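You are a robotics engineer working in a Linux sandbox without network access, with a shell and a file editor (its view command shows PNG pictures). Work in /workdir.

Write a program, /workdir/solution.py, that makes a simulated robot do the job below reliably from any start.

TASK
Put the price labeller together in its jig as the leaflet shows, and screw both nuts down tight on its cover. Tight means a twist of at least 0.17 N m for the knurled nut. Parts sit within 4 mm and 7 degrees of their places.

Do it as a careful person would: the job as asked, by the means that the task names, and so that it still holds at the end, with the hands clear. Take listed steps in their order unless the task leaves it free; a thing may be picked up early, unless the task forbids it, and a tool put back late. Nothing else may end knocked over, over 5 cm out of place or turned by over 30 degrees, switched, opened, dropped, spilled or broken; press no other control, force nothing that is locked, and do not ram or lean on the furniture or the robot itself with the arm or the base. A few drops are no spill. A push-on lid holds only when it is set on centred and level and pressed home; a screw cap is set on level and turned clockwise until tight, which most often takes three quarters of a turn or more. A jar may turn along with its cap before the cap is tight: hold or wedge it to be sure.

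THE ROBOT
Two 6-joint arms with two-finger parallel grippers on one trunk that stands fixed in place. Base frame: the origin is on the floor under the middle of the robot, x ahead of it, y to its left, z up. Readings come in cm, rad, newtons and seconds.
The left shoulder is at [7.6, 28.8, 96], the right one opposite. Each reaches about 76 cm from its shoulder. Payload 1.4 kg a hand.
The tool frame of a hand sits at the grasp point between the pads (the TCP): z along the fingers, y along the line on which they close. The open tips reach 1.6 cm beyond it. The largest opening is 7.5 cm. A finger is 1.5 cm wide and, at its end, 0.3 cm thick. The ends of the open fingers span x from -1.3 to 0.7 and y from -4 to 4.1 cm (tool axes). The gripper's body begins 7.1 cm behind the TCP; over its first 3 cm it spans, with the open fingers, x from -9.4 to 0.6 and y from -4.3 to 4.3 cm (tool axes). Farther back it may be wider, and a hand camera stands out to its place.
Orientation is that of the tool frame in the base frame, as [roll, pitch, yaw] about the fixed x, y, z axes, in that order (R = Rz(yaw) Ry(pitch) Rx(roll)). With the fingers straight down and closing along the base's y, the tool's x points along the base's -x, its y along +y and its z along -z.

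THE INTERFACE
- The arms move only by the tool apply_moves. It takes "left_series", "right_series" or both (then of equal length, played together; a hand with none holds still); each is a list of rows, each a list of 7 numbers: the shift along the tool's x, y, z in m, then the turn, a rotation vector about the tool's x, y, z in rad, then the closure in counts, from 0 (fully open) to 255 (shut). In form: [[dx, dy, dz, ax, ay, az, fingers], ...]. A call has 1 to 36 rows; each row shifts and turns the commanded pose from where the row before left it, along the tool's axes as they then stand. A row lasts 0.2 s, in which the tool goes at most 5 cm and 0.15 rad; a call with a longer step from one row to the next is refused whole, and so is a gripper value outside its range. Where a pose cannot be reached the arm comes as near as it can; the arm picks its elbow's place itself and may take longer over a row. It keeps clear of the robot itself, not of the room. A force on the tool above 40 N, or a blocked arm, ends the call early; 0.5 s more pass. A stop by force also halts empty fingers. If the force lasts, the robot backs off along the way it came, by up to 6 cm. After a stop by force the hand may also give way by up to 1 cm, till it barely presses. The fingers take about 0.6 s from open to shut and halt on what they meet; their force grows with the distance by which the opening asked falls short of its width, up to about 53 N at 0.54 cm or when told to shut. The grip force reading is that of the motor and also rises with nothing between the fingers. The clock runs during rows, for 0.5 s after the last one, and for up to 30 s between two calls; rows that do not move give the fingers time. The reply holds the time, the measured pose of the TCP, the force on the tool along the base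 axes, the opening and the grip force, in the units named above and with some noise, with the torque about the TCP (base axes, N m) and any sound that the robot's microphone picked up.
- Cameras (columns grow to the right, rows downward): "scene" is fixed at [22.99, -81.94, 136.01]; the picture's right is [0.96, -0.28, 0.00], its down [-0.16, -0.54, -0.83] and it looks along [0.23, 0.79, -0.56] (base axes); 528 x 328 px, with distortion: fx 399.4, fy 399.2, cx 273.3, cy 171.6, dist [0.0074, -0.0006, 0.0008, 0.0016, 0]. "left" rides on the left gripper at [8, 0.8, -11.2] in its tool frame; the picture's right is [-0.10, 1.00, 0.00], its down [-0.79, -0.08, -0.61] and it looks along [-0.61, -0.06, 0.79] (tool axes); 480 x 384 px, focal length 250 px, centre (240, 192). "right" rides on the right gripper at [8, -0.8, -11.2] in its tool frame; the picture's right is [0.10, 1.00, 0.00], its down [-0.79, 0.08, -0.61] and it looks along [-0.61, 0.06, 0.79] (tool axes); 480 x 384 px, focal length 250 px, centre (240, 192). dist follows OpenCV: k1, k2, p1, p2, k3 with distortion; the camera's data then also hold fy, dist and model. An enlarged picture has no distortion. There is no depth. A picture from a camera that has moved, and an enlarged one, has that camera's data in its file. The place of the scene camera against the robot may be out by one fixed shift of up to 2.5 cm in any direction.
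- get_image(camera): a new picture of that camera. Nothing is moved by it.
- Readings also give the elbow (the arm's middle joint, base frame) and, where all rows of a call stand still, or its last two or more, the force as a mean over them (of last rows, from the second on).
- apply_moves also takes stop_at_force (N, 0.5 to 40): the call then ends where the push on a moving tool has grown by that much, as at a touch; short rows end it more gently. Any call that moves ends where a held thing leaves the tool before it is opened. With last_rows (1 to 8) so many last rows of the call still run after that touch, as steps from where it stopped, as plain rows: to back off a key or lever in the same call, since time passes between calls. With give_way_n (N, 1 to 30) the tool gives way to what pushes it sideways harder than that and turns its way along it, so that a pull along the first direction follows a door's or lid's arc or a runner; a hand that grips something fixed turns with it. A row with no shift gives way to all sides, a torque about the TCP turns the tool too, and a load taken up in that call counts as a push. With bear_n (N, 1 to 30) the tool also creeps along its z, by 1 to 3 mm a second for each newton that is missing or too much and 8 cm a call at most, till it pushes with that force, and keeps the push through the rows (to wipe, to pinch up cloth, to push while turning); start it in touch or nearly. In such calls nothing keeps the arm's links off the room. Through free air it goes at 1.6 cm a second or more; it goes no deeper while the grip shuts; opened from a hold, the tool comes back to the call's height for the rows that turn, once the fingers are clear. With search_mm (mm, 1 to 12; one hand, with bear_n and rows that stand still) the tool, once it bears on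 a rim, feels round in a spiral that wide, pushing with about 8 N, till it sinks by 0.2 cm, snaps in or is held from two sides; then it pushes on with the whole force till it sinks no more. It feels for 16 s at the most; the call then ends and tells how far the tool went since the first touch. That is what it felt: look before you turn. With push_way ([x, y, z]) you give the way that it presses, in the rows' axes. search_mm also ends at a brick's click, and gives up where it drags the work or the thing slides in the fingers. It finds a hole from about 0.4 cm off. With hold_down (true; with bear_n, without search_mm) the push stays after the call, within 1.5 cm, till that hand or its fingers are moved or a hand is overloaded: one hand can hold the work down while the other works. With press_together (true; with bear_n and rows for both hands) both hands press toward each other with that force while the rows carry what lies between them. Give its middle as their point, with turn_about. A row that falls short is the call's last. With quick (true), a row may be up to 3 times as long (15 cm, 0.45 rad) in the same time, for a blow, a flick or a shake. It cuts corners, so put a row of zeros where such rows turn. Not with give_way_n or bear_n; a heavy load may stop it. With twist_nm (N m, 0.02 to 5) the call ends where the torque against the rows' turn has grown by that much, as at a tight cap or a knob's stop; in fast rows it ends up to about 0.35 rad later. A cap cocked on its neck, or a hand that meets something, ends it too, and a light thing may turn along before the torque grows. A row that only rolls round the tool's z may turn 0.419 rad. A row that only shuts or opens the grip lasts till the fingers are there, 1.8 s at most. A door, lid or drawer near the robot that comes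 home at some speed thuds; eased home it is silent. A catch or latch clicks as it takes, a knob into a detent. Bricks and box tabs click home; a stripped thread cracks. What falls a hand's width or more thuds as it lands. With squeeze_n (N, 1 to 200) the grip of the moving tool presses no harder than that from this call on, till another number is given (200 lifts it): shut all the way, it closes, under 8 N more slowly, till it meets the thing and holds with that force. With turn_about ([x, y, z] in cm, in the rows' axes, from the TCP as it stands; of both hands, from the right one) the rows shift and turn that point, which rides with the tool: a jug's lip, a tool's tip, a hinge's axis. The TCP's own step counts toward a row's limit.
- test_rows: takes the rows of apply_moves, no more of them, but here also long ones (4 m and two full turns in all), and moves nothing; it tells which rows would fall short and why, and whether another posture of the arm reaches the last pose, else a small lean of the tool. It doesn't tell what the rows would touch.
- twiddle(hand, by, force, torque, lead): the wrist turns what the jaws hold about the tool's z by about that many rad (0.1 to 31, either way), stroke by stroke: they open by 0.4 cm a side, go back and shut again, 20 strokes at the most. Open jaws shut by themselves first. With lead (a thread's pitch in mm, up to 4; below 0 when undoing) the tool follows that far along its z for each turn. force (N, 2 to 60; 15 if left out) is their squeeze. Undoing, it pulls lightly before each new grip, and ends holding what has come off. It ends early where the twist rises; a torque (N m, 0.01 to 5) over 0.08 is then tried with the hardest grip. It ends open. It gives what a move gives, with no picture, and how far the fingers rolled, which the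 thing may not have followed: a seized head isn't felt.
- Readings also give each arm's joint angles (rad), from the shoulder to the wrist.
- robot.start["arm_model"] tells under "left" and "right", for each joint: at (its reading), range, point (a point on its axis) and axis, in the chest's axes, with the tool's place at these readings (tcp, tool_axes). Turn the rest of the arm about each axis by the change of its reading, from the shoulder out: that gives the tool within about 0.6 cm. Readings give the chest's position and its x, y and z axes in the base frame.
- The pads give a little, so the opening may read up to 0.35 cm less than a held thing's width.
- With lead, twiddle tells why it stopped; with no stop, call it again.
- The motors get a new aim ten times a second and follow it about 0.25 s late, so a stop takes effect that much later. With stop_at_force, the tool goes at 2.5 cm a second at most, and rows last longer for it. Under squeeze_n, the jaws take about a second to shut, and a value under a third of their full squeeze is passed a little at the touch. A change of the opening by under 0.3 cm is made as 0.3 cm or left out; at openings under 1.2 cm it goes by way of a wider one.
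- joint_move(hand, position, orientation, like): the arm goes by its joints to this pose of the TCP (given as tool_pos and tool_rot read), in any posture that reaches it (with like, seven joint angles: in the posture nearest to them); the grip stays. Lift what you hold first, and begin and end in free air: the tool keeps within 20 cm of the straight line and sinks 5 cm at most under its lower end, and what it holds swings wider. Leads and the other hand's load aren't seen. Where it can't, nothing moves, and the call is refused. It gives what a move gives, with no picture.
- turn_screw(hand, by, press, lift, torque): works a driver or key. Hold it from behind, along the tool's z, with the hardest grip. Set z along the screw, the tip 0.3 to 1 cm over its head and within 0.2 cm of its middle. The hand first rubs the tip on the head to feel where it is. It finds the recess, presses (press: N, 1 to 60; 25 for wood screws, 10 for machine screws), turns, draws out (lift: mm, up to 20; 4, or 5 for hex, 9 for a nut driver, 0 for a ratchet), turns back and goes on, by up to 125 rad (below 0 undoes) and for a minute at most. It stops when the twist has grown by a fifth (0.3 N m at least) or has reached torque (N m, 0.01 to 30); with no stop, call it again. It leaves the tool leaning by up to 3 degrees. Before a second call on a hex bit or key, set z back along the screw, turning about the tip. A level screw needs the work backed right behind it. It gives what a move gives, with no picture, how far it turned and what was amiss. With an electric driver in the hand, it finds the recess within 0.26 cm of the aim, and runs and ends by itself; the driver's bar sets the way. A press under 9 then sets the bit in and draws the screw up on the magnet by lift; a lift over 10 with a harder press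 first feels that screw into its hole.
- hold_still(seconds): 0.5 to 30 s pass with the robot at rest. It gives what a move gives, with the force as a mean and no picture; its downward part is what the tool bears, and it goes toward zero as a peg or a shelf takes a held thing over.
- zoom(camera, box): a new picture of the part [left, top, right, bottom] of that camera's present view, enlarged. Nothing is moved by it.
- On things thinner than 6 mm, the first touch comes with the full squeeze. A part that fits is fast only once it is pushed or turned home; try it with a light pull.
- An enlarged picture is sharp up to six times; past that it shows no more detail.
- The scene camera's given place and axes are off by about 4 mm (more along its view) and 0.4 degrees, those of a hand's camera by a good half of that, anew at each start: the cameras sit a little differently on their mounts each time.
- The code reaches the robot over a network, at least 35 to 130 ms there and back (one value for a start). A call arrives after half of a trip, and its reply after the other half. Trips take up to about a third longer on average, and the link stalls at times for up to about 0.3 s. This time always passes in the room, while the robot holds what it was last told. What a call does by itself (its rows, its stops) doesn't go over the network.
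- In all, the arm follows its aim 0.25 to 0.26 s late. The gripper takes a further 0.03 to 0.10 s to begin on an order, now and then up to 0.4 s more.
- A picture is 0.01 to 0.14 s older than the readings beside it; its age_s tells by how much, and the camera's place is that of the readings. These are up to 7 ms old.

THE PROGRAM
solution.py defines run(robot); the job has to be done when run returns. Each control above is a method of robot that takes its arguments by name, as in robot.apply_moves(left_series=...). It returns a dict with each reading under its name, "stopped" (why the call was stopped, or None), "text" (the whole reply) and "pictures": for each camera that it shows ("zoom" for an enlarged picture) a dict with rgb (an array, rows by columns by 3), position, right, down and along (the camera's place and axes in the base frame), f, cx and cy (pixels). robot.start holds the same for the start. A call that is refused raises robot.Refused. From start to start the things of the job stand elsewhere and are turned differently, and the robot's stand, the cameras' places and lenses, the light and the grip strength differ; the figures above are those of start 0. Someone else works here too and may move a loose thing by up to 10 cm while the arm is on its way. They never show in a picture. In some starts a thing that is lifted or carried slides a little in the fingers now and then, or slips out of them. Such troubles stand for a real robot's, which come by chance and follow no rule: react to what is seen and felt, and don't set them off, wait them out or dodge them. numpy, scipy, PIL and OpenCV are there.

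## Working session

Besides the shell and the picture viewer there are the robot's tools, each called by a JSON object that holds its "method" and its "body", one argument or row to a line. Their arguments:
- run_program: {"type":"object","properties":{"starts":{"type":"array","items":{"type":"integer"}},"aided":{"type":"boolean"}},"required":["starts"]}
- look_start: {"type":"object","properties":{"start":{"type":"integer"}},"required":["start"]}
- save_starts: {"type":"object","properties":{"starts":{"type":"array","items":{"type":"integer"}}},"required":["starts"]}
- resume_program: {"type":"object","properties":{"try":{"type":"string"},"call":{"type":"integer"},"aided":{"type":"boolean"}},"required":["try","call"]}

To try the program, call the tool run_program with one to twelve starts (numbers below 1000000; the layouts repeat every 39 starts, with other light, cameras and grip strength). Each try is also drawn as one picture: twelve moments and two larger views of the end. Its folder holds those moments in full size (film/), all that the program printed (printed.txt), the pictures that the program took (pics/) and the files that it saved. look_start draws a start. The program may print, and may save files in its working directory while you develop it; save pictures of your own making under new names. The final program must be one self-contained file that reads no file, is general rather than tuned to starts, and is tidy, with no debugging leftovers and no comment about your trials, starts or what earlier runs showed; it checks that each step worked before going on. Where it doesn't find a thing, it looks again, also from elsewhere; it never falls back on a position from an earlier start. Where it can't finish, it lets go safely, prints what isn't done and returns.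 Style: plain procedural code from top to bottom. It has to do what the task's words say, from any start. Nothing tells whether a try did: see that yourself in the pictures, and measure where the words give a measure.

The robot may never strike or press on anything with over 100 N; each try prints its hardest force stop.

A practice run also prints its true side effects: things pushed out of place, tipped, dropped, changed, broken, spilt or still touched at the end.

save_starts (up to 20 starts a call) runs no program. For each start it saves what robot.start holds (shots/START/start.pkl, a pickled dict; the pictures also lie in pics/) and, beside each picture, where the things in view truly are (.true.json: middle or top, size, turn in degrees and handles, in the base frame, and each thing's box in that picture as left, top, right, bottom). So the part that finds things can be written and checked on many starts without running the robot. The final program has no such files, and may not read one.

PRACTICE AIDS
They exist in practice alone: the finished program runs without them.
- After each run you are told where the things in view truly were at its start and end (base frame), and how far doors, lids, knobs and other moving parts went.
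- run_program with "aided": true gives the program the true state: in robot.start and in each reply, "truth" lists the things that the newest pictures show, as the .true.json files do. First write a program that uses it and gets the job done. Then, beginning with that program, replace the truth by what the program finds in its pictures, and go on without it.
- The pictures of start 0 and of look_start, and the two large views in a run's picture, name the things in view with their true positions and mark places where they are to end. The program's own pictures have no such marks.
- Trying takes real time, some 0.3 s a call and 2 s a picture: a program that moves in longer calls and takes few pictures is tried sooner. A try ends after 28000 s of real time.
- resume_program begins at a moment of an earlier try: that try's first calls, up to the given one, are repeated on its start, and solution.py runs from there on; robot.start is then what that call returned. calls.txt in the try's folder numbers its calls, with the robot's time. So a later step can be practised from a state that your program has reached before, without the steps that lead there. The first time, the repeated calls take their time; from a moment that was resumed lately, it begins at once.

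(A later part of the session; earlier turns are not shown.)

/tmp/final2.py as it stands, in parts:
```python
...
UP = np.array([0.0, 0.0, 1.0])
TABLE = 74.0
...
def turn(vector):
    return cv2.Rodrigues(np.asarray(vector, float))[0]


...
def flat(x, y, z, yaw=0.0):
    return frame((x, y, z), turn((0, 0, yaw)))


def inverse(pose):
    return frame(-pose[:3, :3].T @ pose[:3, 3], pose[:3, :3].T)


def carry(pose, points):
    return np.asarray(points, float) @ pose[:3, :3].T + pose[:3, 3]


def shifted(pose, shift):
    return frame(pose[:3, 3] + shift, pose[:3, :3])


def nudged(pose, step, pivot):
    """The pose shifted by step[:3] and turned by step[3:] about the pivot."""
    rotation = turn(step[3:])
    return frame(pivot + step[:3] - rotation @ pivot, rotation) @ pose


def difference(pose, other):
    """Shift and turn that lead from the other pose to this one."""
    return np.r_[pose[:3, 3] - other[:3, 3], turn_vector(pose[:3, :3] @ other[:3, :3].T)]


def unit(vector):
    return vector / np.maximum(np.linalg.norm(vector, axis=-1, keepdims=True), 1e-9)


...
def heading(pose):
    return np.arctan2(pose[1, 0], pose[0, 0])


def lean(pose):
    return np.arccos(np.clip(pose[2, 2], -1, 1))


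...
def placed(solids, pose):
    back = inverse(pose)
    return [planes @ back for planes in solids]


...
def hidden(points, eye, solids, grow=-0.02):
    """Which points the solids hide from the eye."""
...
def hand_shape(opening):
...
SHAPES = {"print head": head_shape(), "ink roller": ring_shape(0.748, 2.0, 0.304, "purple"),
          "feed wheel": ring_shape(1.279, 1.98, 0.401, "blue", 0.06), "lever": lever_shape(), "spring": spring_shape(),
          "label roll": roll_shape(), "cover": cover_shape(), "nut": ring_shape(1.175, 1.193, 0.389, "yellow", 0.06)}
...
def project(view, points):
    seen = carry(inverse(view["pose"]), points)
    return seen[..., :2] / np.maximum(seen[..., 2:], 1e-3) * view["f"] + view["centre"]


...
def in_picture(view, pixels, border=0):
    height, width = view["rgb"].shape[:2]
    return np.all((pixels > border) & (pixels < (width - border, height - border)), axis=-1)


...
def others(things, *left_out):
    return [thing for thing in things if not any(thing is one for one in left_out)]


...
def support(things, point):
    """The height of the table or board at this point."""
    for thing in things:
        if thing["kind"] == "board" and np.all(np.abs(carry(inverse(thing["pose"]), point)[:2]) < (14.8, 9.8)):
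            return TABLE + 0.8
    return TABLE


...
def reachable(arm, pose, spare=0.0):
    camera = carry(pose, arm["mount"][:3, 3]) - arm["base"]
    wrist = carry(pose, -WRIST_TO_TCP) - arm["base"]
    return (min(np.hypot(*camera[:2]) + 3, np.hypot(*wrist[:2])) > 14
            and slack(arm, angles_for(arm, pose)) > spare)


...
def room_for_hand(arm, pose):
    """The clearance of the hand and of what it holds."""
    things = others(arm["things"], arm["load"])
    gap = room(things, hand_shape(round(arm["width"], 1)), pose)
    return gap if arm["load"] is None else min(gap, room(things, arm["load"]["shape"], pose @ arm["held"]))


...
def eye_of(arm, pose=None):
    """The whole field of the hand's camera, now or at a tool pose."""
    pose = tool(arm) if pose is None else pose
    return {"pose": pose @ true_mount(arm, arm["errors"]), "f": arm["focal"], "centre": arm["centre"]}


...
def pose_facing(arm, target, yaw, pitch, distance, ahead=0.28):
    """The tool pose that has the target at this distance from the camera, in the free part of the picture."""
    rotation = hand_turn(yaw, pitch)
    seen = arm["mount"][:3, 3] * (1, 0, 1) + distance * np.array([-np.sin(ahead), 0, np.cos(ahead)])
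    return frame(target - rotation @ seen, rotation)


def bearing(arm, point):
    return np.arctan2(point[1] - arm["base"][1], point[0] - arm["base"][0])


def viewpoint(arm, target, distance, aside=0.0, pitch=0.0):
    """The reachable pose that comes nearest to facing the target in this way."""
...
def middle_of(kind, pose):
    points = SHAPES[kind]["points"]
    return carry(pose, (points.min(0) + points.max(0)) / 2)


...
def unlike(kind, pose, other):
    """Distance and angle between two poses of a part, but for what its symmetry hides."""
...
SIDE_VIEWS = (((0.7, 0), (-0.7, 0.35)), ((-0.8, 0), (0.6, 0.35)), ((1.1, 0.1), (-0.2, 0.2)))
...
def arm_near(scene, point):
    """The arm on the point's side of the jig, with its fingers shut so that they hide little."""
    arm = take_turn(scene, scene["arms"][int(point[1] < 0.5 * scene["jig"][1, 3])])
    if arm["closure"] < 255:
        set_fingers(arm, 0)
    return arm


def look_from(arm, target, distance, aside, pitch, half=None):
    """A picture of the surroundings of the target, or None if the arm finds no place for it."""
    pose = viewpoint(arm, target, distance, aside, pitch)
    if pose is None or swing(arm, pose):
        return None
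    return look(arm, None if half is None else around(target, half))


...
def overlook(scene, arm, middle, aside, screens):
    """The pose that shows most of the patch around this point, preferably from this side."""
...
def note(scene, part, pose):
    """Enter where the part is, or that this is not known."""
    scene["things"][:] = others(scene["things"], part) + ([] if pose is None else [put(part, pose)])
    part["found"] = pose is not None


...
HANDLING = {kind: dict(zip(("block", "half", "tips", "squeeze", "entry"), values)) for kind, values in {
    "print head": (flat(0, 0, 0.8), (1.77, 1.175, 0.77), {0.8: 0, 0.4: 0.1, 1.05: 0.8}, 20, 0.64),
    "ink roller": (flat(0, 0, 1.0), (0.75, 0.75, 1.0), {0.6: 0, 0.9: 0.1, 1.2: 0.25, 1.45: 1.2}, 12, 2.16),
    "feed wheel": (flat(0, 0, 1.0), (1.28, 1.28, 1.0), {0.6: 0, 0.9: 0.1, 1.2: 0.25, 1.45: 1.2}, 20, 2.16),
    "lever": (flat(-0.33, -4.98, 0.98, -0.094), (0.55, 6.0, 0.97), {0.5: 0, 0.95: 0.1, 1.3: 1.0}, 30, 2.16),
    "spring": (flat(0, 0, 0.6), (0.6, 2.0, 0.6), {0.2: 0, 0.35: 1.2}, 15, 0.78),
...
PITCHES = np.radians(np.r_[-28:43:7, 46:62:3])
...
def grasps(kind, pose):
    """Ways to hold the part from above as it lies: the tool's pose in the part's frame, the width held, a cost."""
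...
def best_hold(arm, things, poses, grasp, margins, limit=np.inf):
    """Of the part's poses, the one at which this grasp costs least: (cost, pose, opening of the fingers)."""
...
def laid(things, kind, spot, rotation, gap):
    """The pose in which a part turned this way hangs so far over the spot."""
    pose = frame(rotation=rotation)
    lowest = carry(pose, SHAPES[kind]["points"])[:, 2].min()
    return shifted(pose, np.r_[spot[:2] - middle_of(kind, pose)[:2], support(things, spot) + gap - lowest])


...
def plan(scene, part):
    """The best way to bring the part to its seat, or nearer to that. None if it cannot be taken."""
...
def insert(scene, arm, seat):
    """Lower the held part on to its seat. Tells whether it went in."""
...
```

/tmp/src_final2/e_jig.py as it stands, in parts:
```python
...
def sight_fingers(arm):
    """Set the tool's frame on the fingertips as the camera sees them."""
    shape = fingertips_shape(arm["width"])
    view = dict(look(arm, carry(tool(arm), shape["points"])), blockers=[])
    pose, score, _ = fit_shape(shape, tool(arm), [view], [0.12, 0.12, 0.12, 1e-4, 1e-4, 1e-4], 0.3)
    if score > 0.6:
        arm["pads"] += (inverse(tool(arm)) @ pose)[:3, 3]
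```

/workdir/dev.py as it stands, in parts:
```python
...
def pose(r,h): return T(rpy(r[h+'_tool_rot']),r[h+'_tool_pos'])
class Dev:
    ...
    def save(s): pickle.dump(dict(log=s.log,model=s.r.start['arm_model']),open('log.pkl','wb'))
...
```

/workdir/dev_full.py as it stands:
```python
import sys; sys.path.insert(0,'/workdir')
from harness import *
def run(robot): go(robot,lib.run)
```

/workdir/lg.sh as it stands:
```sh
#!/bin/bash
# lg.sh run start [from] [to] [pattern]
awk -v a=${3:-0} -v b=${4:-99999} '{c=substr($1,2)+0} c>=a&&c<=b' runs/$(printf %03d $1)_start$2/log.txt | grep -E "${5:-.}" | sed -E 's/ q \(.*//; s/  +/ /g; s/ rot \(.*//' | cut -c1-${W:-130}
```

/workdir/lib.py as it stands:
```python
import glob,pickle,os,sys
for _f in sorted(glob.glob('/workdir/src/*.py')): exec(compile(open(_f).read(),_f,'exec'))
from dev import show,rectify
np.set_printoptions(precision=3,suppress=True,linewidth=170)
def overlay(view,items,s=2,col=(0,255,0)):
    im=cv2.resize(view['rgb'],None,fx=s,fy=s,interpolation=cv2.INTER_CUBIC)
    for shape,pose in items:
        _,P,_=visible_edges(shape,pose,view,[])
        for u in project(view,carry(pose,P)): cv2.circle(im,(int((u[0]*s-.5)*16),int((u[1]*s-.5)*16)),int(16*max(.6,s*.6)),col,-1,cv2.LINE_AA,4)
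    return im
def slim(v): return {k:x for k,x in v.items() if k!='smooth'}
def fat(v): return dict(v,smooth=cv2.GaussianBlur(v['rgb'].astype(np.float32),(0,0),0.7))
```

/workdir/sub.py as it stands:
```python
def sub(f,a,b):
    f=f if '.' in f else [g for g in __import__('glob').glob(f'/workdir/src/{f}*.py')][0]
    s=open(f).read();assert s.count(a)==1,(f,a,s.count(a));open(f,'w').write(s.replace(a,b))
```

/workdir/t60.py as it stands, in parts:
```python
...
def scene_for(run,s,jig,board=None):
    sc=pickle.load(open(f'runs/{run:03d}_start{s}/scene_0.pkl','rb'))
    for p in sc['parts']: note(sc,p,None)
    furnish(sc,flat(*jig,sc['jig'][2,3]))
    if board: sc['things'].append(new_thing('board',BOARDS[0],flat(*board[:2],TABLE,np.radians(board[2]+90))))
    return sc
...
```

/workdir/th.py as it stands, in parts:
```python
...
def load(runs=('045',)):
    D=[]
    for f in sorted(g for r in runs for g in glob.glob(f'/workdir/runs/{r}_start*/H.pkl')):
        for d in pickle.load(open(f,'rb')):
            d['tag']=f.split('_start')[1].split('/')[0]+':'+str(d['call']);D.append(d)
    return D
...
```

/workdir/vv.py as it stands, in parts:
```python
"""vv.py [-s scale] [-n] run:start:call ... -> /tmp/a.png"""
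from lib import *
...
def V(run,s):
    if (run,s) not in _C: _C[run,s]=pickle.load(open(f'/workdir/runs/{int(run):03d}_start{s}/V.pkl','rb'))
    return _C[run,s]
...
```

```bash
cd /workdir && cp /tmp/final2.py solution.py; for s in 34 36; do echo == $s; ./lg.sh 49 $s 0 9999 'SURVEY|PLAN|identify|DONE|FAILED|SEARCH|LOCATED|TAKE|NONE|pick|STOP' | tail -48; done
```

```text
== 34
[198] identify print head 0.86 (1.5,7.8,2.7) y0 T1
[198] LOCATED head True [('(1.8,7.6,2.8)', 0)]
[198] DONE head (1.1,0.8,-0.2) t=331
[198] PLAN roller left cost 0.1 pitch 7 open 2.7 seat
[206] pick roller True w 1.44/1.50
[229] identify ink roller 0.93 (-2.5,9.3,2.6) y0 T1
[229] LOCATED roller True [('(-2.2,9.2,2.7)', 0)]
[229] DONE roller (0.5,0.4,-0.7) t=378
[229] PLAN wheel left cost 0.3 pitch 14 open 3.8 seat
[233] sight wheel 0.06 NONE
[235] sight wheel 0.06 NONE
[237] sight wheel 0.01 NONE
[237] TAKE FAILED wheel w 3.80/2.56
[237] pick wheel False w 3.80/2.56
[242] identify feed wheel 0.00 (4.7,20.6,1.7) y109 T1
[248] identify feed wheel 0.90 (4.0,27.1,2.0) y67 T2
[248] SEARCH wheel True
[248] LOCATED wheel True [('(4.5,26.8,1.8)', 0)]
[248] PLAN wheel left cost 0.3 pitch 14 open 3.8 seat
[256] pick wheel True w 2.43/2.56
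[282] identify feed wheel 0.97 (-2.6,5.3,2.6) y-95 T1
[282] LOCATED wheel True [('(-2.3,5.2,2.7)', 0)]
[282] DONE wheel (-0.5,-0.0,-0.2) t=461
[282] PLAN lever none
[288] identify lever 0.79 (-19.5,36.8,1.5) y20 T7
[288] LOCATED lever True [('(-18.8,36.8,1.6)', 17)]
[288] PLAN lever none
[292] identify lever 0.76 (-19.3,37.0,1.6) y21 T19
[292] LOCATED lever True [('(-18.8,36.8,1.6)', 17)]
[292] PLAN lever none
[296] identify lever 0.83 (-19.2,36.9,1.6) y21 T18
[296] LOCATED lever True [('(-18.8,36.8,1.6)', 17)]
[296] PLAN lever none
[300] identify lever 0.89 (-19.4,37.0,1.5) y21 T15
[300] LOCATED lever True [('(-18.8,36.8,1.6)', 17)]
[300] PLAN lever none
[304] identify lever 0.79 (-19.4,37.0,1.5) y21 T18
[304] LOCATED lever True [('(-18.8,36.8,1.6)', 17)]
[304] PLAN lever none
[308] identify lever 0.87 (-19.3,36.9,1.5) y21 T14
[308] LOCATED lever True [('(-18.8,36.8,1.6)', 17)]
[308] PLAN lever none
[312] identify lever 0.89 (-19.3,36.9,1.6) y21 T15
[312] LOCATED lever True [('(-18.8,36.8,1.6)', 17)]
[312] PLAN lever none
[316] identify lever 0.78 (-19.4,37.0,1.5) y21 T18
[316] LOCATED lever True [('(-18.8,36.8,1.6)', 17)]
[316] FAILED lever (-160.7,416.6,-10.3) t=544
== 36
[501] identify spring 0.85 (1.7,-5.4,3.6) y-0 T11
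[501] LOCATED spring True [('(0.9,-5.7,3.7)', 46)]
[501] PLAN spring left cost 1.3 pitch 3 open 2.4 seat
[512] pick spring True w 1.15/1.20
[538] identify spring 0.80 (1.6,-5.5,3.2) y-0 T1
[538] LOCATED spring True [('(1.0,-5.8,3.3)', 45)]
[538] DONE spring (-0.4,0.4,-0.2) t=1004
[538] PLAN roll left cost 0.1 pitch 7 open 6.8 seat
[548] pick roll True w 5.38/5.60
[571] identify label roll 0.90 (1.6,1.7,2.8) y-20 T1
[571] LOCATED roll True [('(1.1,1.4,2.8)', 0)]
[571] DONE roll (0.2,0.3,0.3) t=1069
[577] identify print head 0.76 (1.4,7.7,2.8) y-0 T2
[577] LOCATED head True [('(0.9,7.4,2.8)', 0)]
[577] DONE head (-0.4,0.3,0.3) t=1078
[583] identify ink roller 0.94 (-2.6,9.3,2.6) y-26 T1
[583] LOCATED roller True [('(-3.1,8.9,2.7)', 0)]
[583] DONE roller (-0.3,-0.4,-0.4) t=1089
[589] identify feed wheel 0.99 (-2.6,5.3,2.6) y-94 T0
[589] LOCATED wheel True [('(-3.1,5.0,2.7)', 0)]
[589] DONE wheel (0.0,0.2,-0.2) t=1099
[596] identify lever 0.94 (-3.5,-4.7,2.5) y-0 T1
[596] LOCATED lever True [('(-4.2,-5.1,2.7)', 0)]
[596] DONE lever (-0.3,0.3,-0.9) t=1113
[602] identify spring 0.88 (1.6,-5.0,3.0) y-1 T1
[602] LOCATED spring True [('(1.0,-5.8,3.3)', 45)]
[602] DONE spring (0.4,5.0,-2.4) t=1122
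[602] PLAN cover right cost 1.3 pitch -0 open 6.2 seat
[610] pick cover True w 4.86/5.00
[633] identify cover 0.79 (0.1,0.2,4.4) y0 T0
[633] LOCATED cover True [('(-0.3,-0.2,4.4)', 0)]
[633] DONE cover (-1.0,0.9,0.9) t=1185
[633] PLAN nut left cost 0.4 pitch 7 open 3.6 seat
[641] pick nut True w 2.27/2.36
[665] identify nut 0.92 (3.5,10.7,5.5) y-128 T1
[665] LOCATED nut True [('(3.1,10.2,5.6)', 0), ('(10.7,-17.3,0.6)', 0)]
[665] DONE nut (-1.6,0.6,-0.9) t=1232
[813] identify nut 0.92 (3.4,10.7,5.0) y103 T2
[813] LOCATED nut True [('(3.0,10.2,5.0)', 0), ('(10.7,-17.3,0.6)', 0)]
[813] PLAN nut right cost 0.6 pitch 14 open 3.6 seat
[825] pick nut True w 2.28/2.36
[849] identify nut 0.90 (1.6,-10.2,5.5) y-86 T1
[849] LOCATED nut True [('(3.0,10.2,5.0)', 0), ('(1.0,-10.6,5.6)', 0)]
[849] DONE nut (-0.1,0.1,-1.0) t=1692
[1006] identify nut 0.96 (1.6,-10.2,4.9) y-45 T1
[1006] LOCATED nut True [('(3.0,10.2,5.0)', 0), ('(1.0,-10.6,5.0)', 0)]
[1014] identify cover 0.86 (0.2,0.2,4.4) y0 T0
[1014] LOCATED cover True [('(-0.3,-0.3,4.4)', 0)]
```

```bash
cd /workdir; ./lg.sh 49 36 0 9999 'SURVEY'; ./lg.sh 49 36 370 502 'SURVEY|PLAN|identify|DONE|FAILED|SEARCH|LOCATED|TAKE|NONE|pick|STOP|insert'; awk 'NR>=330{printf "%s:%s ", $1, substr($4,1,1)}' runs/048_start36/calls.txt | fold -w 200; echo; ls runs/048_start36/pics | tail -4; ls runs/048_start36
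```

```text
[167] SURVEY ['spring unfound']
[379] identify spring 0.40 (-21.4,8.1,0.8) y36 T1
[383] identify spring 0.13 (-8.1,26.6,1.4) y81 T35
[441] identify spring 0.68 (-21.4,7.8,0.5) y-143 T0
[441] SEARCH spring True
[441] PLAN spring left cost 4.9 pitch -21 open 1.9 via (-12.0,0.0,0.7) y20 T0
[452] pick spring True w 1.15/1.20
[464] identify spring 0.75 (-12.2,-0.1,0.8) y21 T1
[464] LOCATED spring True [('(-12.7,-0.6,0.6)', 45)]
[464] PLAN spring left cost 1.4 pitch 14 open 2.4 seat
[472] pick spring True w 1.14/1.20
[483] insert True
[495] identify spring 0.89 (1.7,-5.4,3.6) y-1 T12
[501] identify spring 0.85 (1.7,-5.4,3.6) y-0 T11
[501] LOCATED spring True [('(0.9,-5.7,3.7)', 46)]
[501] PLAN spring left cost 1.3 pitch 3 open 2.4 seat
330:a 331:z 332:z 333:a 334:a 335:a 336:a 337:a 338:a 339:z 340:a 341:a 342:a 343:z 344:z 345:a 346:z 347:z 348:a 349:a 350:z 351:a 352:z 353:a 354:z 355:a 356:z 357:a 358:z 359:a 360:z 361:a 362:a 36
3:z 364:a 365:z 366:a 367:a 368:z 369:a 370:z 371:a 372:a 373:z 374:a 375:a 376:z 377:a 378:a 379:z 380:a 381:a 382:z 383:a 384:a 385:z 386:a 387:a 388:z 389:a 390:a 391:z 392:a 393:a 394:z 395:a 396:
a 397:z 398:a 399:a 400:z 401:a 402:a 403:z 404:a 405:z 406:a 407:a 408:z 409:a 410:z 411:a 412:z 413:a 414:z 415:a 416:z 417:a 418:z 419:a 420:z 421:a 422:z 423:a 424:z 425:a 426:a 427:z 428:a 429:z 
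430:a 431:a 432:z 433:a 434:z 435:a 436:a 437:z 438:a 439:a 440:z 441:a 442:a 443:z 444:a 445:a 446:z 447:a 448:a 449:z 450:a 451:a 452:z 453:a 454:a 455:z 456:a 457:a 458:z 459:a 460:a 461:z 462:a 46
3:a 464:z 465:a 466:a 467:z 468:a 469:z 470:a 471:a 472:z 473:a 474:z 475:a 476:z 477:a 478:z 479:a 480:z 481:a 482:z 483:a 484:z 485:a 486:a 487:z 488:a 489:z 490:a 491:a 492:z 493:a 494:z 495:a 496:
a 497:z 498:a 499:a 500:z 501:a 502:a 503:z 504:a 505:a 506:z 507:a 508:a 509:z 510:a 511:a 512:z 513:a 514:a 515:z 516:a 517:a 518:z 519:a 520:a 521:z 522:a 523:a 524:z 525:a 526:a 527:z 528:a 529:z 
530:a 531:a 532:z 533:a 534:a 
584_zoom.json
584_zoom.png
587_zoom.json
587_zoom.png
calls.txt
film
film.png
pics
printed.txt
solution.py
```

```bash
cd /workdir && export OMP_NUM_THREADS=1 OPENBLAS_NUM_THREADS=1; cat src/e_jig.py | sed -n '/def viewpoint/,/^def /p'; cat > t61.py <<'E'
from vv import *
run,s=49,36
P=np.array([19.6+.1,13.9,74.6])
sc=pickle.load(open(f'runs/{run:03d}_start{s}/scene_0.pkl','rb'));P=carry(sc['jig'],(-21.4,7.9,.6))
sh=sc['things'][0]['solids'];ims=[]
for e in V(run,s):
    if e['call']>452: break
    v=e['view'];u=project(v,P[None])[0];eye=v['pose'][:3,3]
    if in_picture(v,u[None])[0] and (P-eye)@v['pose'][:3,2]>0:
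        d=np.linalg.norm(P-eye);h=hidden(P[None],eye,sh)[0],hidden(P[None],eye,v['blockers'])[0]
        print(e['call'],e['hand'],eye.round(0),f"d{d:.0f} px/cm {v['f']/d:.1f} native {250/d:.1f}",h,u.round(0))
        if e['call']>80:
            k=int(4*v['f']/d);im=cv2.resize(cv2.getRectSubPix(v['rgb'],(2*k,2*k),tuple(map(float,u))),(200,200),interpolation=cv2.INTER_CUBIC);cv2.putText(im,str(e['call']),(3,14),0,.5,(255,255,0),1);ims.append(im)
n=6;ims+=[ims[0]*0]*(-len(ims)%n)
Image.fromarray(np.vstack([np.hstack(ims[i:i+n]) for i in range(0,len(ims),n)])).save('/tmp/a.png')
E
python t61.py
```

```text
def viewpoint(arm, target, distance, aside=0.0, pitch=0.0):
    """The reachable pose that comes nearest to facing the target in this way."""
    options = [(abs(more) + 0.6 * abs(less * aside) + abs(np.log(farther)), more, less, farther)
               for more in 0.07 * np.arange(-7, 14) for less in (0, 0.25, 0.5, 0.75, 1, -0.4, -0.8)
               for farther in (1, 1.15, 1.35, 0.87) if pitch + more > -0.3]
    for _, more, less, farther in sorted(options):
        pose = pose_facing(arm, target, bearing(arm, target) + aside * (1 - less), pitch + more, distance * farther)
        if pose[2, 3] > TABLE + 8 and reachable(arm, pose, 0.08) and room_for_hand(arm, pose) > 0.9:
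            return pose
    return None


def case_corners(jig):
38 right [46. -2. 98.] d39 px/cm 10.6 native 6.5 (np.False_, np.True_) [393. 346.]
40 right [45.  5. 97.] d35 px/cm 9.4 native 7.1 (np.False_, np.False_) [278. 359.]
86 left [ 22.  29. 109.] d38 px/cm 12.7 native 6.6 (np.False_, np.False_) [ 44. 114.]
87 left [ 22.  29. 109.] d38 px/cm 6.6 native 6.6 (np.False_, np.False_) [127.  60.]
92 left [ 25.  17. 109.] d35 px/cm 13.5 native 7.2 (np.False_, np.False_) [131.  78.]
93 left [ 25.  17. 109.] d35 px/cm 7.6 native 7.2 (np.False_, np.False_) [183.  44.]
118 right [ 25. -19. 109.] d48 px/cm 5.5 native 5.2 (np.False_, np.False_) [367. 246.]
123 right [ 23.  -6. 108.] d39 px/cm 11.8 native 6.3 (np.False_, np.False_) [405. 271.]
124 right [ 23.  -6. 108.] d39 px/cm 6.7 native 6.3 (np.False_, np.False_) [338. 153.]
135 left [28. 22. 96.] d24 px/cm 22.0 native 10.4 (np.False_, np.False_) [ 14. 212.]
163 left [10. 18. 94.] d22 px/cm 31.4 native 11.3 (np.True_, np.False_) [244. 198.]
279 left [19.  5. 95.] d22 px/cm 19.2 native 11.3 (np.False_, np.False_) [452.   3.]
286 right [31. -2. 88.] d24 px/cm 18.8 native 10.3 (np.False_, np.True_) [310. 382.]
291 right [31. -2. 93.] d27 px/cm 16.0 native 9.2 (np.False_, np.False_) [291. 274.]
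325 left [ 25.  17. 109.] d34 px/cm 13.6 native 7.3 (np.False_, np.False_) [130.  75.]
327 left [14. 16. 96.] d22 px/cm 31.7 native 11.3 (np.True_, np.False_) [237. 199.]
329 left [20. 29. 95.] d25 px/cm 36.5 native 9.8 (np.False_, np.False_) [240. 204.]
332 right [ 23.  -6. 108.] d39 px/cm 11.8 native 6.4 (np.False_, np.False_) [405. 272.]
345 left [ 22.  29. 109.] d38 px/cm 12.7 native 6.7 (np.False_, np.False_) [ 43. 113.]
377 left [21. 24. 98.] d26 px/cm 32.5 native 9.8 (np.False_, np.False_) [270. 230.]
379 left [11. 18. 95.] d22 px/cm 30.5 native 11.2 (np.True_, np.False_) [221. 221.]
391 left [ 22.  10. 109.] d35 px/cm 13.8 native 7.2 (np.False_, np.False_) [294.  72.]
394 right [ 28.  -7. 108.] d41 px/cm 12.3 native 6.2 (np.False_, np.False_) [288. 351.]
439 left [14. 16. 96.] d22 px/cm 31.5 native 11.3 (np.True_, np.False_) [251. 201.]
441 left [20. 29. 95.] d25 px/cm 36.6 native 9.9 (np.False_, np.False_) [251. 190.]
445 left [21. 19. 91.] d17 px/cm 59.2 native 15.0 (np.False_, np.False_) [243. 187.]
```

View /tmp/a.png

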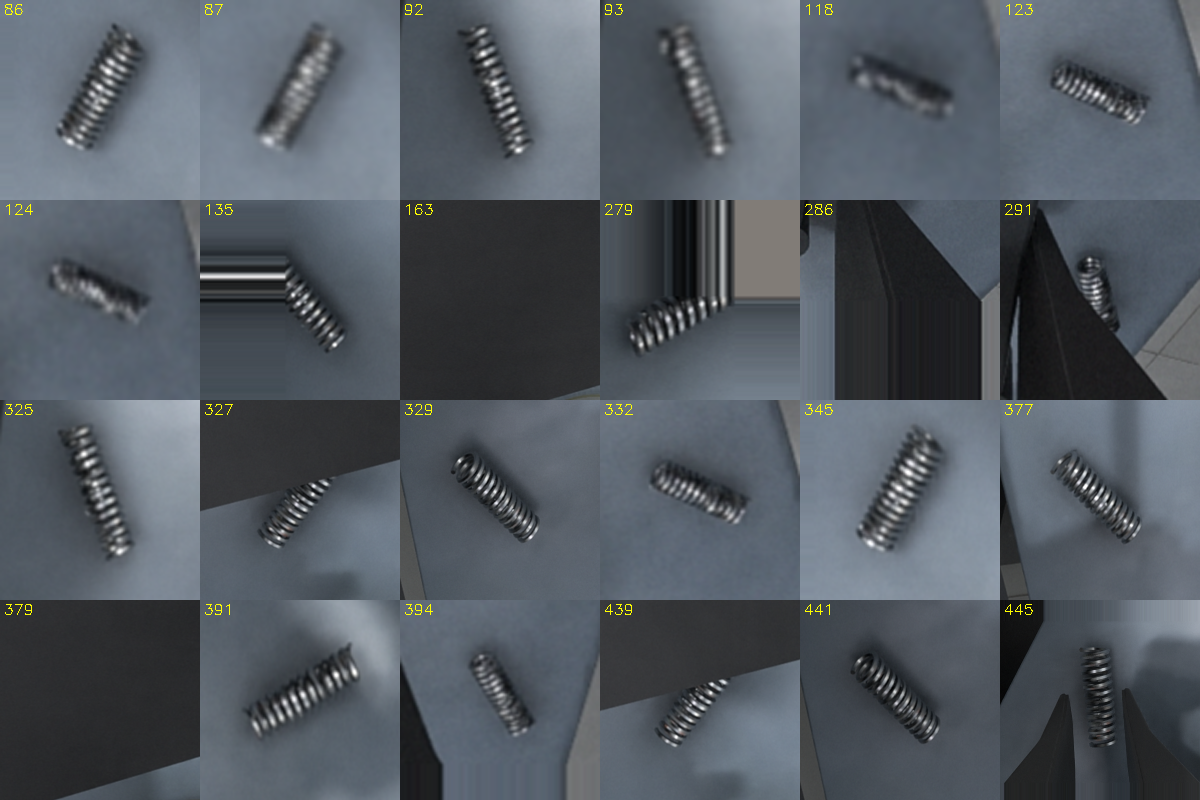

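```bash
cd /workdir && export OMP_NUM_THREADS=1 OPENBLAS_NUM_THREADS=1
sed -n '/^def lever/,/^def /p' src/b_shapes.py; sed -n '/def pose_facing/,/^def viewpoint/p' src/e_jig.py; cat > t62.py <<'E'
from lib import *
sc=pickle.load(open('runs/049_start34/scene_4.pkl','rb'));p=sc['parts'][3];pose=p['pose'];print(pose)
print('ends',carry(pose@HANDLING['lever']['block'],[(0,-6,0),(0,6,0)]))
for dy in (-4.5,-3,-1.5,0,1.5,3,4):
  row=[]
  for share in (0,.33,.66,1,1.33):
    ax=np.cross(pose[:3,2],UP);ax=unit(ax)*lean(pose)*share
    q=nudged(pose,np.r_[0,0,0,ax],middle_of('lever',pose));best=(np.inf,)
    for arm in sc['arms']:
        for g in grasps('lever',pose):
            b=HANDLING['lever']['block'];g=dict(g,pose=b@flat(0,dy,0)@inverse(b)@g['pose'])
            c,at,o=best_hold(arm,sc['things'],[q],g,(1.2,.7,2))
            if c+g['cost']<best[0]: best=(c+g['cost'],arm['name'][0],o)
    row.append('-' if best[0]==np.inf else f'{best[0]:.1f}{best[1]}')
  print(dy,row)
E
python t62.py
```

```text
def lever_shape():
    shape = new_shape()
    add_post(shape, 0, 0, 0.898, 0, 1.96, count=30)
    for z in (0, 1.96):
        add_ring(shape, 0, 0, 0.35, z, 16)
    back = np.array([(0.496, -0.8), (0.221, -5.0), (-0.482, -11.03)])
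    front = np.array([(-0.58, -0.8), (-0.879, -4.96), (-1.6, -10.75)])
    for z in (0.02, 1.94):
        add_line(shape, (*back[2], z), (*front[2], z), 0.1, 0.35)
    corners = np.linspace(back[2], front[2], 10)[[1, -2]] + (0.02, 0.12)
    shape["barrels"] += [(*corner, 0.12, 0.1, 1.86) for corner in corners]
    for k in (0, 1):
        for side in (back, front):
            for z in (0.02, 1.94):
                add_line(shape, (*side[k], z), (*side[k + 1], z), 0.3, 0.15 + 0.2 * k)
        shape["solids"].append(prism([back[k], back[k + 1], front[k + 1], front[k]], 0.02, 1.94))
        add_paint(shape, "grey", np.linspace(back[k] + front[k], back[k + 1] + front[k + 1], 7)[:-1] / 2, 1.0)
    return shape


def spring_shape():
def pose_facing(arm, target, yaw, pitch, distance, ahead=0.28):
    """The tool pose that has the target at this distance from the camera, in the free part of the picture."""
    rotation = hand_turn(yaw, pitch)
    seen = arm["mount"][:3, 3] * (1, 0, 1) + distance * np.array([-np.sin(ahead), 0, np.cos(ahead)])
    return frame(target - rotation @ seen, rotation)


def bearing(arm, point):
    return np.arctan2(point[1] - arm["base"][1], point[0] - arm["base"][0])


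def viewpoint(arm, target, distance, aside=0.0, pitch=0.0):
[[ 0.888 -0.335 -0.314 20.075]
 [ 0.348  0.937 -0.016 27.889]
 [ 0.3   -0.095  0.949 74.281]
 [ 0.     0.     0.     1.   ]]
ends [[22.643 17.295 75.987]
 [19.641 28.886 75.186]]
-4.5 ['-', '-', '1.3l', '1.0l', '1.6l']
-3 ['-', '-', '-', '1.1l', '1.5l']
-1.5 ['-', '-', '-', '1.1l', '1.1l']
0 ['-', '-', '-', '1.3l', '1.1l']
1.5 ['-', '-', '-', '-', '1.2l']
3 ['-', '-', '-', '-', '1.3l']
4 ['-', '-', '-', '-', '1.6l']
```

```bash
cd /workdir && export OMP_NUM_THREADS=1 OPENBLAS_NUM_THREADS=1; cat > /tmp/ed.py <<'E'
import sys; sys.path.insert(0,'/workdir')
from sub import sub
sub('c_room','''def room(things, shape, pose):''','''def screens(things):
    """The solids of the large things that can block the view."""
    return [solid for thing in things if thing["berth"] for solid in thing["solids"]]


def room(things, shape, pose):''')
sub('e_jig','''def viewpoint(arm, target, distance, aside=0.0, pitch=0.0):
    """The reachable pose that comes nearest to facing the target in this way."""''','''def viewpoint(arm, target, distance, aside=0.0, pitch=0.0, shown=None):
    """The reachable pose that comes nearest to facing the target in this way, with the shown points in sight."""''')
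sub('e_jig','''    for _, more, less, farther in sorted(options):
        pose = pose_facing(arm, target, bearing(arm, target) + aside * (1 - less), pitch + more, distance * farther)
        if pose[2, 3] > TABLE + 8 and reachable(arm, pose, 0.08) and room_for_hand(arm, pose) > 0.9:
            return pose
    return None
''','''    best = (np.inf, None)
    for cost, more, less, farther in sorted(options):
        if cost >= best[0]:
            break
        pose = pose_facing(arm, target, bearing(arm, target) + aside * (1 - less), pitch + more, distance * farther)
        if shown is not None:
            cost += 5 * hidden(shown, eye_of(arm, pose)["pose"][:3, 3], screens(arm["things"]), 0.5).mean()
        if cost < best[0] and pose[2, 3] > TABLE + 8 and reachable(arm, pose, 0.08) and room_for_hand(arm, pose) > 0.9:
            best = (cost, pose)
    return best[1]
''')
sub('f_find','''def look_from(arm, target, distance, aside, pitch, half=None):''','''def look_from(arm, target, distance, aside, pitch, half=None, shown=None):''')
sub('f_find','''    pose = viewpoint(arm, target, distance, aside, pitch)
''','''    pose = viewpoint(arm, target, distance, aside, pitch, shown)
''')
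sub('f_find','''def overlook(scene, arm, middle, aside, screens):''','''def overlook(scene, arm, middle, aside, walls):''')
sub('f_find','''screens + placed(hand_shape(0.0)''','''walls + placed(hand_shape(0.0)''')
sub('f_find','''    arm = arm_near(scene, middle)
    screens = [solid for thing in scene["things"] if thing["berth"] for solid in thing["solids"]]
    pose = overlook(scene, arm, middle, aside, screens)
''','''    arm, walls = arm_near(scene, middle), screens(scene["things"])
    pose = overlook(scene, arm, middle, aside, walls)
''')
sub('f_find','''view["pose"][:3, 3], screens, 0.3)[0]]''','''view["pose"][:3, 3], walls, 0.3)[0]]''')
sub('f_find','''    return [solid for thing in others(scene["things"], part) if thing["kind"] in (*SHAPES, "case", "hand")
''','''    return [solid for thing in others(scene["things"], part) if thing["kind"] in (*SHAPES, "case", "hand", "shelf")
''')
sub('f_find','''    arm, views = arm_near(scene, middle), []
    part["looks"] += 1
    for aside, pitch in SIDE_VIEWS[part["looks"] % len(SIDE_VIEWS)]:
        view = look_from(arm, middle, 21 if size < 8 else 32, aside, pitch, size + 1.5)
''','''    arm, views, shown = arm_near(scene, middle), [], carry(pose, part["shape"]["points"][::5])
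    part["looks"] += 1
    for aside, pitch in SIDE_VIEWS[part["looks"] % len(SIDE_VIEWS)]:
        view = look_from(arm, middle, 21 if size < 8 else 32, aside, pitch, size + 1.5, shown)
''')
sub('g_plan','''    """Holds for a part that lies across the hand's only reach: in closing, the fingers turn it by this angle."""
    pose, rest, found = part["pose"], others(scene["things"], part), []
    for arm, grasp, sign in itertools.product(scene["arms"], grasps(part["kind"], pose), (1, -1)):
        halfway, turned = (nudged(pose, np.r_[0, 0, 0, share * sign * angle * UP], carry(pose, grasp["middle"]))
                           for share in (0.5, 1))
        margins = [margin for margin in (2.0, 3.0, 4.0, 5.5) if grasp["width"] + margin <= 7.5]
        cost, at, opening = best_hold(arm, scene["things"], [turned], grasp, margins)
        if at is not None and all(room(rest, part["shape"], shifted(way, 0.3 * UP)) > 0.2 for way in (halfway, turned)):
''','''    """Holds for a part that the hand cannot line up with: in closing, the fingers turn or roll it by this angle."""
    pose, rest, found = part["pose"], others(scene["things"], part), []
    turns = [(angle, 0), (-angle, 0)] + [(0, angle), (0, -angle)] * (angle < 0.4)
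    for arm, grasp, (yaw, roll) in itertools.product(scene["arms"], grasps(part["kind"], pose), turns):
        vector = yaw * UP + roll * unit(np.cross((pose @ grasp["pose"])[:3, 1], UP))
        halfway, turned = (nudged(pose, np.r_[0, 0, 0, share * vector], carry(pose, grasp["middle"]))
                           for share in (0.5, 1))
        margins = [margin for margin in (2.0, 3.0, 4.0, 5.5) if grasp["width"] + margin <= 7.5]
        cost, at, opening = best_hold(arm, scene["things"], [turned], grasp, margins)
        lift = (0.3 + abs(roll)) * UP
        if at is not None and all(room(rest, part["shape"], shifted(way, lift)) > 0.2 for way in (halfway, turned)):
''')
sub('g_plan','''    for angle in (0.25, 0.5, 0.7, 0.9):''','''    for angle in (0.12, 0.25, 0.38, 0.5, 0.7, 0.9):''')
E
python /tmp/ed.py; grep -n "screens" src/*.py; cat > t63.py <<'E'
from lib import *
import time
sc=pickle.load(open('runs/049_start34/scene_4.pkl','rb'));p=sc['parts'][3]
t=time.time();w=plan(sc,p);print(w and (w['cost'],w['arm']['name'],w['seats'],w['opening'],difference(w['pose'],p['pose']),(w['pose']@w['grasp']['pose'])),time.time()-t)
sc=pickle.load(open('runs/049_start36/scene_4.pkl','rb'));p=sc['parts'][4]
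pose=laid(sc['things'],'spring',carry(sc['jig'],(-21.4,7.9,.6)),turn(np.radians(37)*UP),0);m=middle_of('spring',pose);arm=sc['arms'][0]
for pair in SIDE_VIEWS:
    for a,pi in pair:
        t=time.time();q=[viewpoint(arm,m,21,a,pi,s) for s in (None,carry(pose,p['shape']['points'][::5]))]
        print(a,pi,[None if x is None else eye_of(arm,x)['pose'][:3,3].round(0) for x in q],f'{time.time()-t:.2f}')
E
python t63.py
```

```text
src/c_room.py:20:def screens(things):
src/e_jig.py:63:            cost += 5 * hidden(shown, eye_of(arm, pose)["pose"][:3, 3], screens(arm["things"]), 0.5).mean()
src/f_find.py:432:    arm, walls = arm_near(scene, middle), screens(scene["things"])
(np.float64(2.109140740516836), 'right', True, np.float64(3.1), array([-0.136, -0.038,  0.035, -0.103,  0.366,  0.   ]), array([[ 0.146, -0.96 , -0.238, 21.752],
       [-0.694, -0.271,  0.667, 22.553],
       [-0.705,  0.068, -0.706, 76.787],
       [ 0.   ,  0.   ,  0.   ,  1.   ]])) 0.7089810371398926
0.7 0 [array([14., 16., 95.]), array([17., 15., 96.])] 0.00
-0.7 0.35 [array([20., 27., 95.]), array([20., 27., 95.])] 0.01
-0.8 0 [array([21., 23., 98.]), array([21., 23., 98.])] 0.01
0.6 0.35 [array([13., 17., 95.]), array([17., 16., 96.])] 0.02
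1.1 0.1 [array([12., 13., 94.]), array([18., 14., 96.])] 0.00
-0.2 0.2 [array([17., 22., 98.]), array([17., 22., 98.])] 0.03
```

```bash
cd /workdir && export OMP_NUM_THREADS=1 OPENBLAS_NUM_THREADS=1; cat > t64.py <<'E'
from lib import *
import time,collections
rng=np.random.default_rng(int(sys.argv[1]));t0=time.time();N=collections.Counter();F=collections.Counter()
while time.time()-t0<float(sys.argv[2]):
    s=rng.choice([34,36]);sc=pickle.load(open(f'runs/049_start{s}/scene_0.pkl','rb'))
    k=rng.choice([0,1,2,3,3,3,4,4,5,7]);p=sc['parts'][k];kind=p['kind']
    for q in sc['parts'][:k]: note(sc,q,sc['jig']@q['seat']);q['done']=True
    note(sc,p,None)
    for _ in range(200):
        xy=np.array([rng.uniform(18.5,24),rng.uniform(-13,45) if kind!='nut' else rng.uniform(-50,8)])
        R=turn(rng.uniform(-np.pi,np.pi)*UP);roll=0
        if kind=='lever' and rng.random()<.5: roll=rng.uniform(-.35,.35);R=R@turn((0,roll,0))
        pose=laid(sc['things'],kind,np.r_[xy,0],R,0);P=carry(pose,p['shape']['points'])
        if P[:,0].min()>17.3 and room(sc['things'],p['shape'],shifted(pose,1.01*UP))>.99 and room([t for t in sc['things'] if t['kind']!='board'],p['shape'],shifted(pose,.3*UP))>.29 and len({support(sc['things'],c) for c in P[::7]})==1: break
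    else: continue
    note(sc,p,pose);t=time.time();w=plan(sc,p);N[kind]+=1;F[kind]+=w is None
    if w is None: print(s,kind,xy.round(1),f'minx {P[:,0].min():.1f} yaw{np.degrees(heading(pose)):.0f} roll{np.degrees(roll):.0f}','NONE',f'{time.time()-t:.0f}s',flush=True)
print({k:f'{F[k]}/{N[k]}' for k in N})
E
python t64.py 1 280 > /tmp/m1.txt & python t64.py 2 280 > /tmp/m2.txt; wait; cat /tmp/m1.txt /tmp/m2.txt | sort -k2,2 | cut -c1-200 | head -70
```

```text
{'lever': '0/28', 'label roll': '0/14', 'spring': '2/24', 'nut': '0/13', 'print head': '0/9', 'feed wheel': '0/13', 'ink roller': '1/13'}
34 ink roller [19.6 18.1] minx 18.8 yaw-18 roll0 NONE 4s
34 spring [18.9 16.1] minx 17.9 yaw-12 roll0 NONE 3s
34 spring [19.3 13.2] minx 17.5 yaw136 roll0 NONE 3s
36 spring [18.9 -2.3] minx 17.7 yaw-16 roll0 NONE 3s
36 spring [19.   3.5] minx 17.9 yaw164 roll0 NONE 4s
36 spring [19.1 -5.7] minx 18.2 yaw171 roll0 NONE 3s
{'feed wheel': '0/16', 'spring': '3/29', 'lever': '0/40', 'print head': '0/13', 'ink roller': '0/22', 'label roll': '0/7', 'nut': '0/7'}
```

```bash
cd /workdir && export OMP_NUM_THREADS=1 OPENBLAS_NUM_THREADS=1; cat > t65.py <<'E'
import lib
from lib import *
def trial(k,xy,yaw,s=36):
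    sc=pickle.load(open(f'runs/049_start{s}/scene_0.pkl','rb'));p=sc['parts'][k]
    for q in sc['parts'][:k]: note(sc,q,sc['jig']@q['seat']);q['done']=True
    note(sc,p,laid(sc['things'],p['kind'],np.r_[xy,0],turn(np.radians(yaw)*UP),0));w=plan(sc,p)
    if w is None: return '-'
    T=w['pose']@w['grasp']['pose'];return f"{w['cost']:.1f}{w['arm']['name'][0]}p{np.degrees(-np.arcsin(T[2,0])):.0f}a{unlike(p['kind'],w['pose'],p['pose'])[1]:.1f}"
sc=pickle.load(open(f'runs/049_start36/scene_5.pkl','rb'));print(sc['jig'][:3,3])
for name,P in (('now',PITCHES),('wide',np.radians(np.r_[-42:43:7, 46:62:3]))):
    lib.PITCHES=P
    print(name,[trial(4,(x,14.2),37) for x in (20.4,20,19.6,19.2,18.8)])
    print('   ',[trial(4,*a) for a in (((18.9,16.1),-12),((18.9,-2.3),-16),((19,3.5),164))],trial(1,(19.6,18.1),0,34))
E
python t65.py
```

```text
[41.528  6.419 74.   ]
now ['4.9lp-21a0.0', '4.9lp-21a0.0', '4.9lp-21a0.0', '5.1lp-27a0.0', '5.1lp-27a0.0']
    ['-', '-', '-'] -
wide ['3.7lp-35a0.0', '3.7lp-35a0.0', '3.9lp-35a0.0', '5.1lp-27a0.0', '5.1lp-27a0.0']
    ['-', '3.2lp-35a0.1', '3.2rp-35a0.4'] -
```

```bash
cd /workdir && cp dev_full.py solution.py
```

```text
(no output)
```

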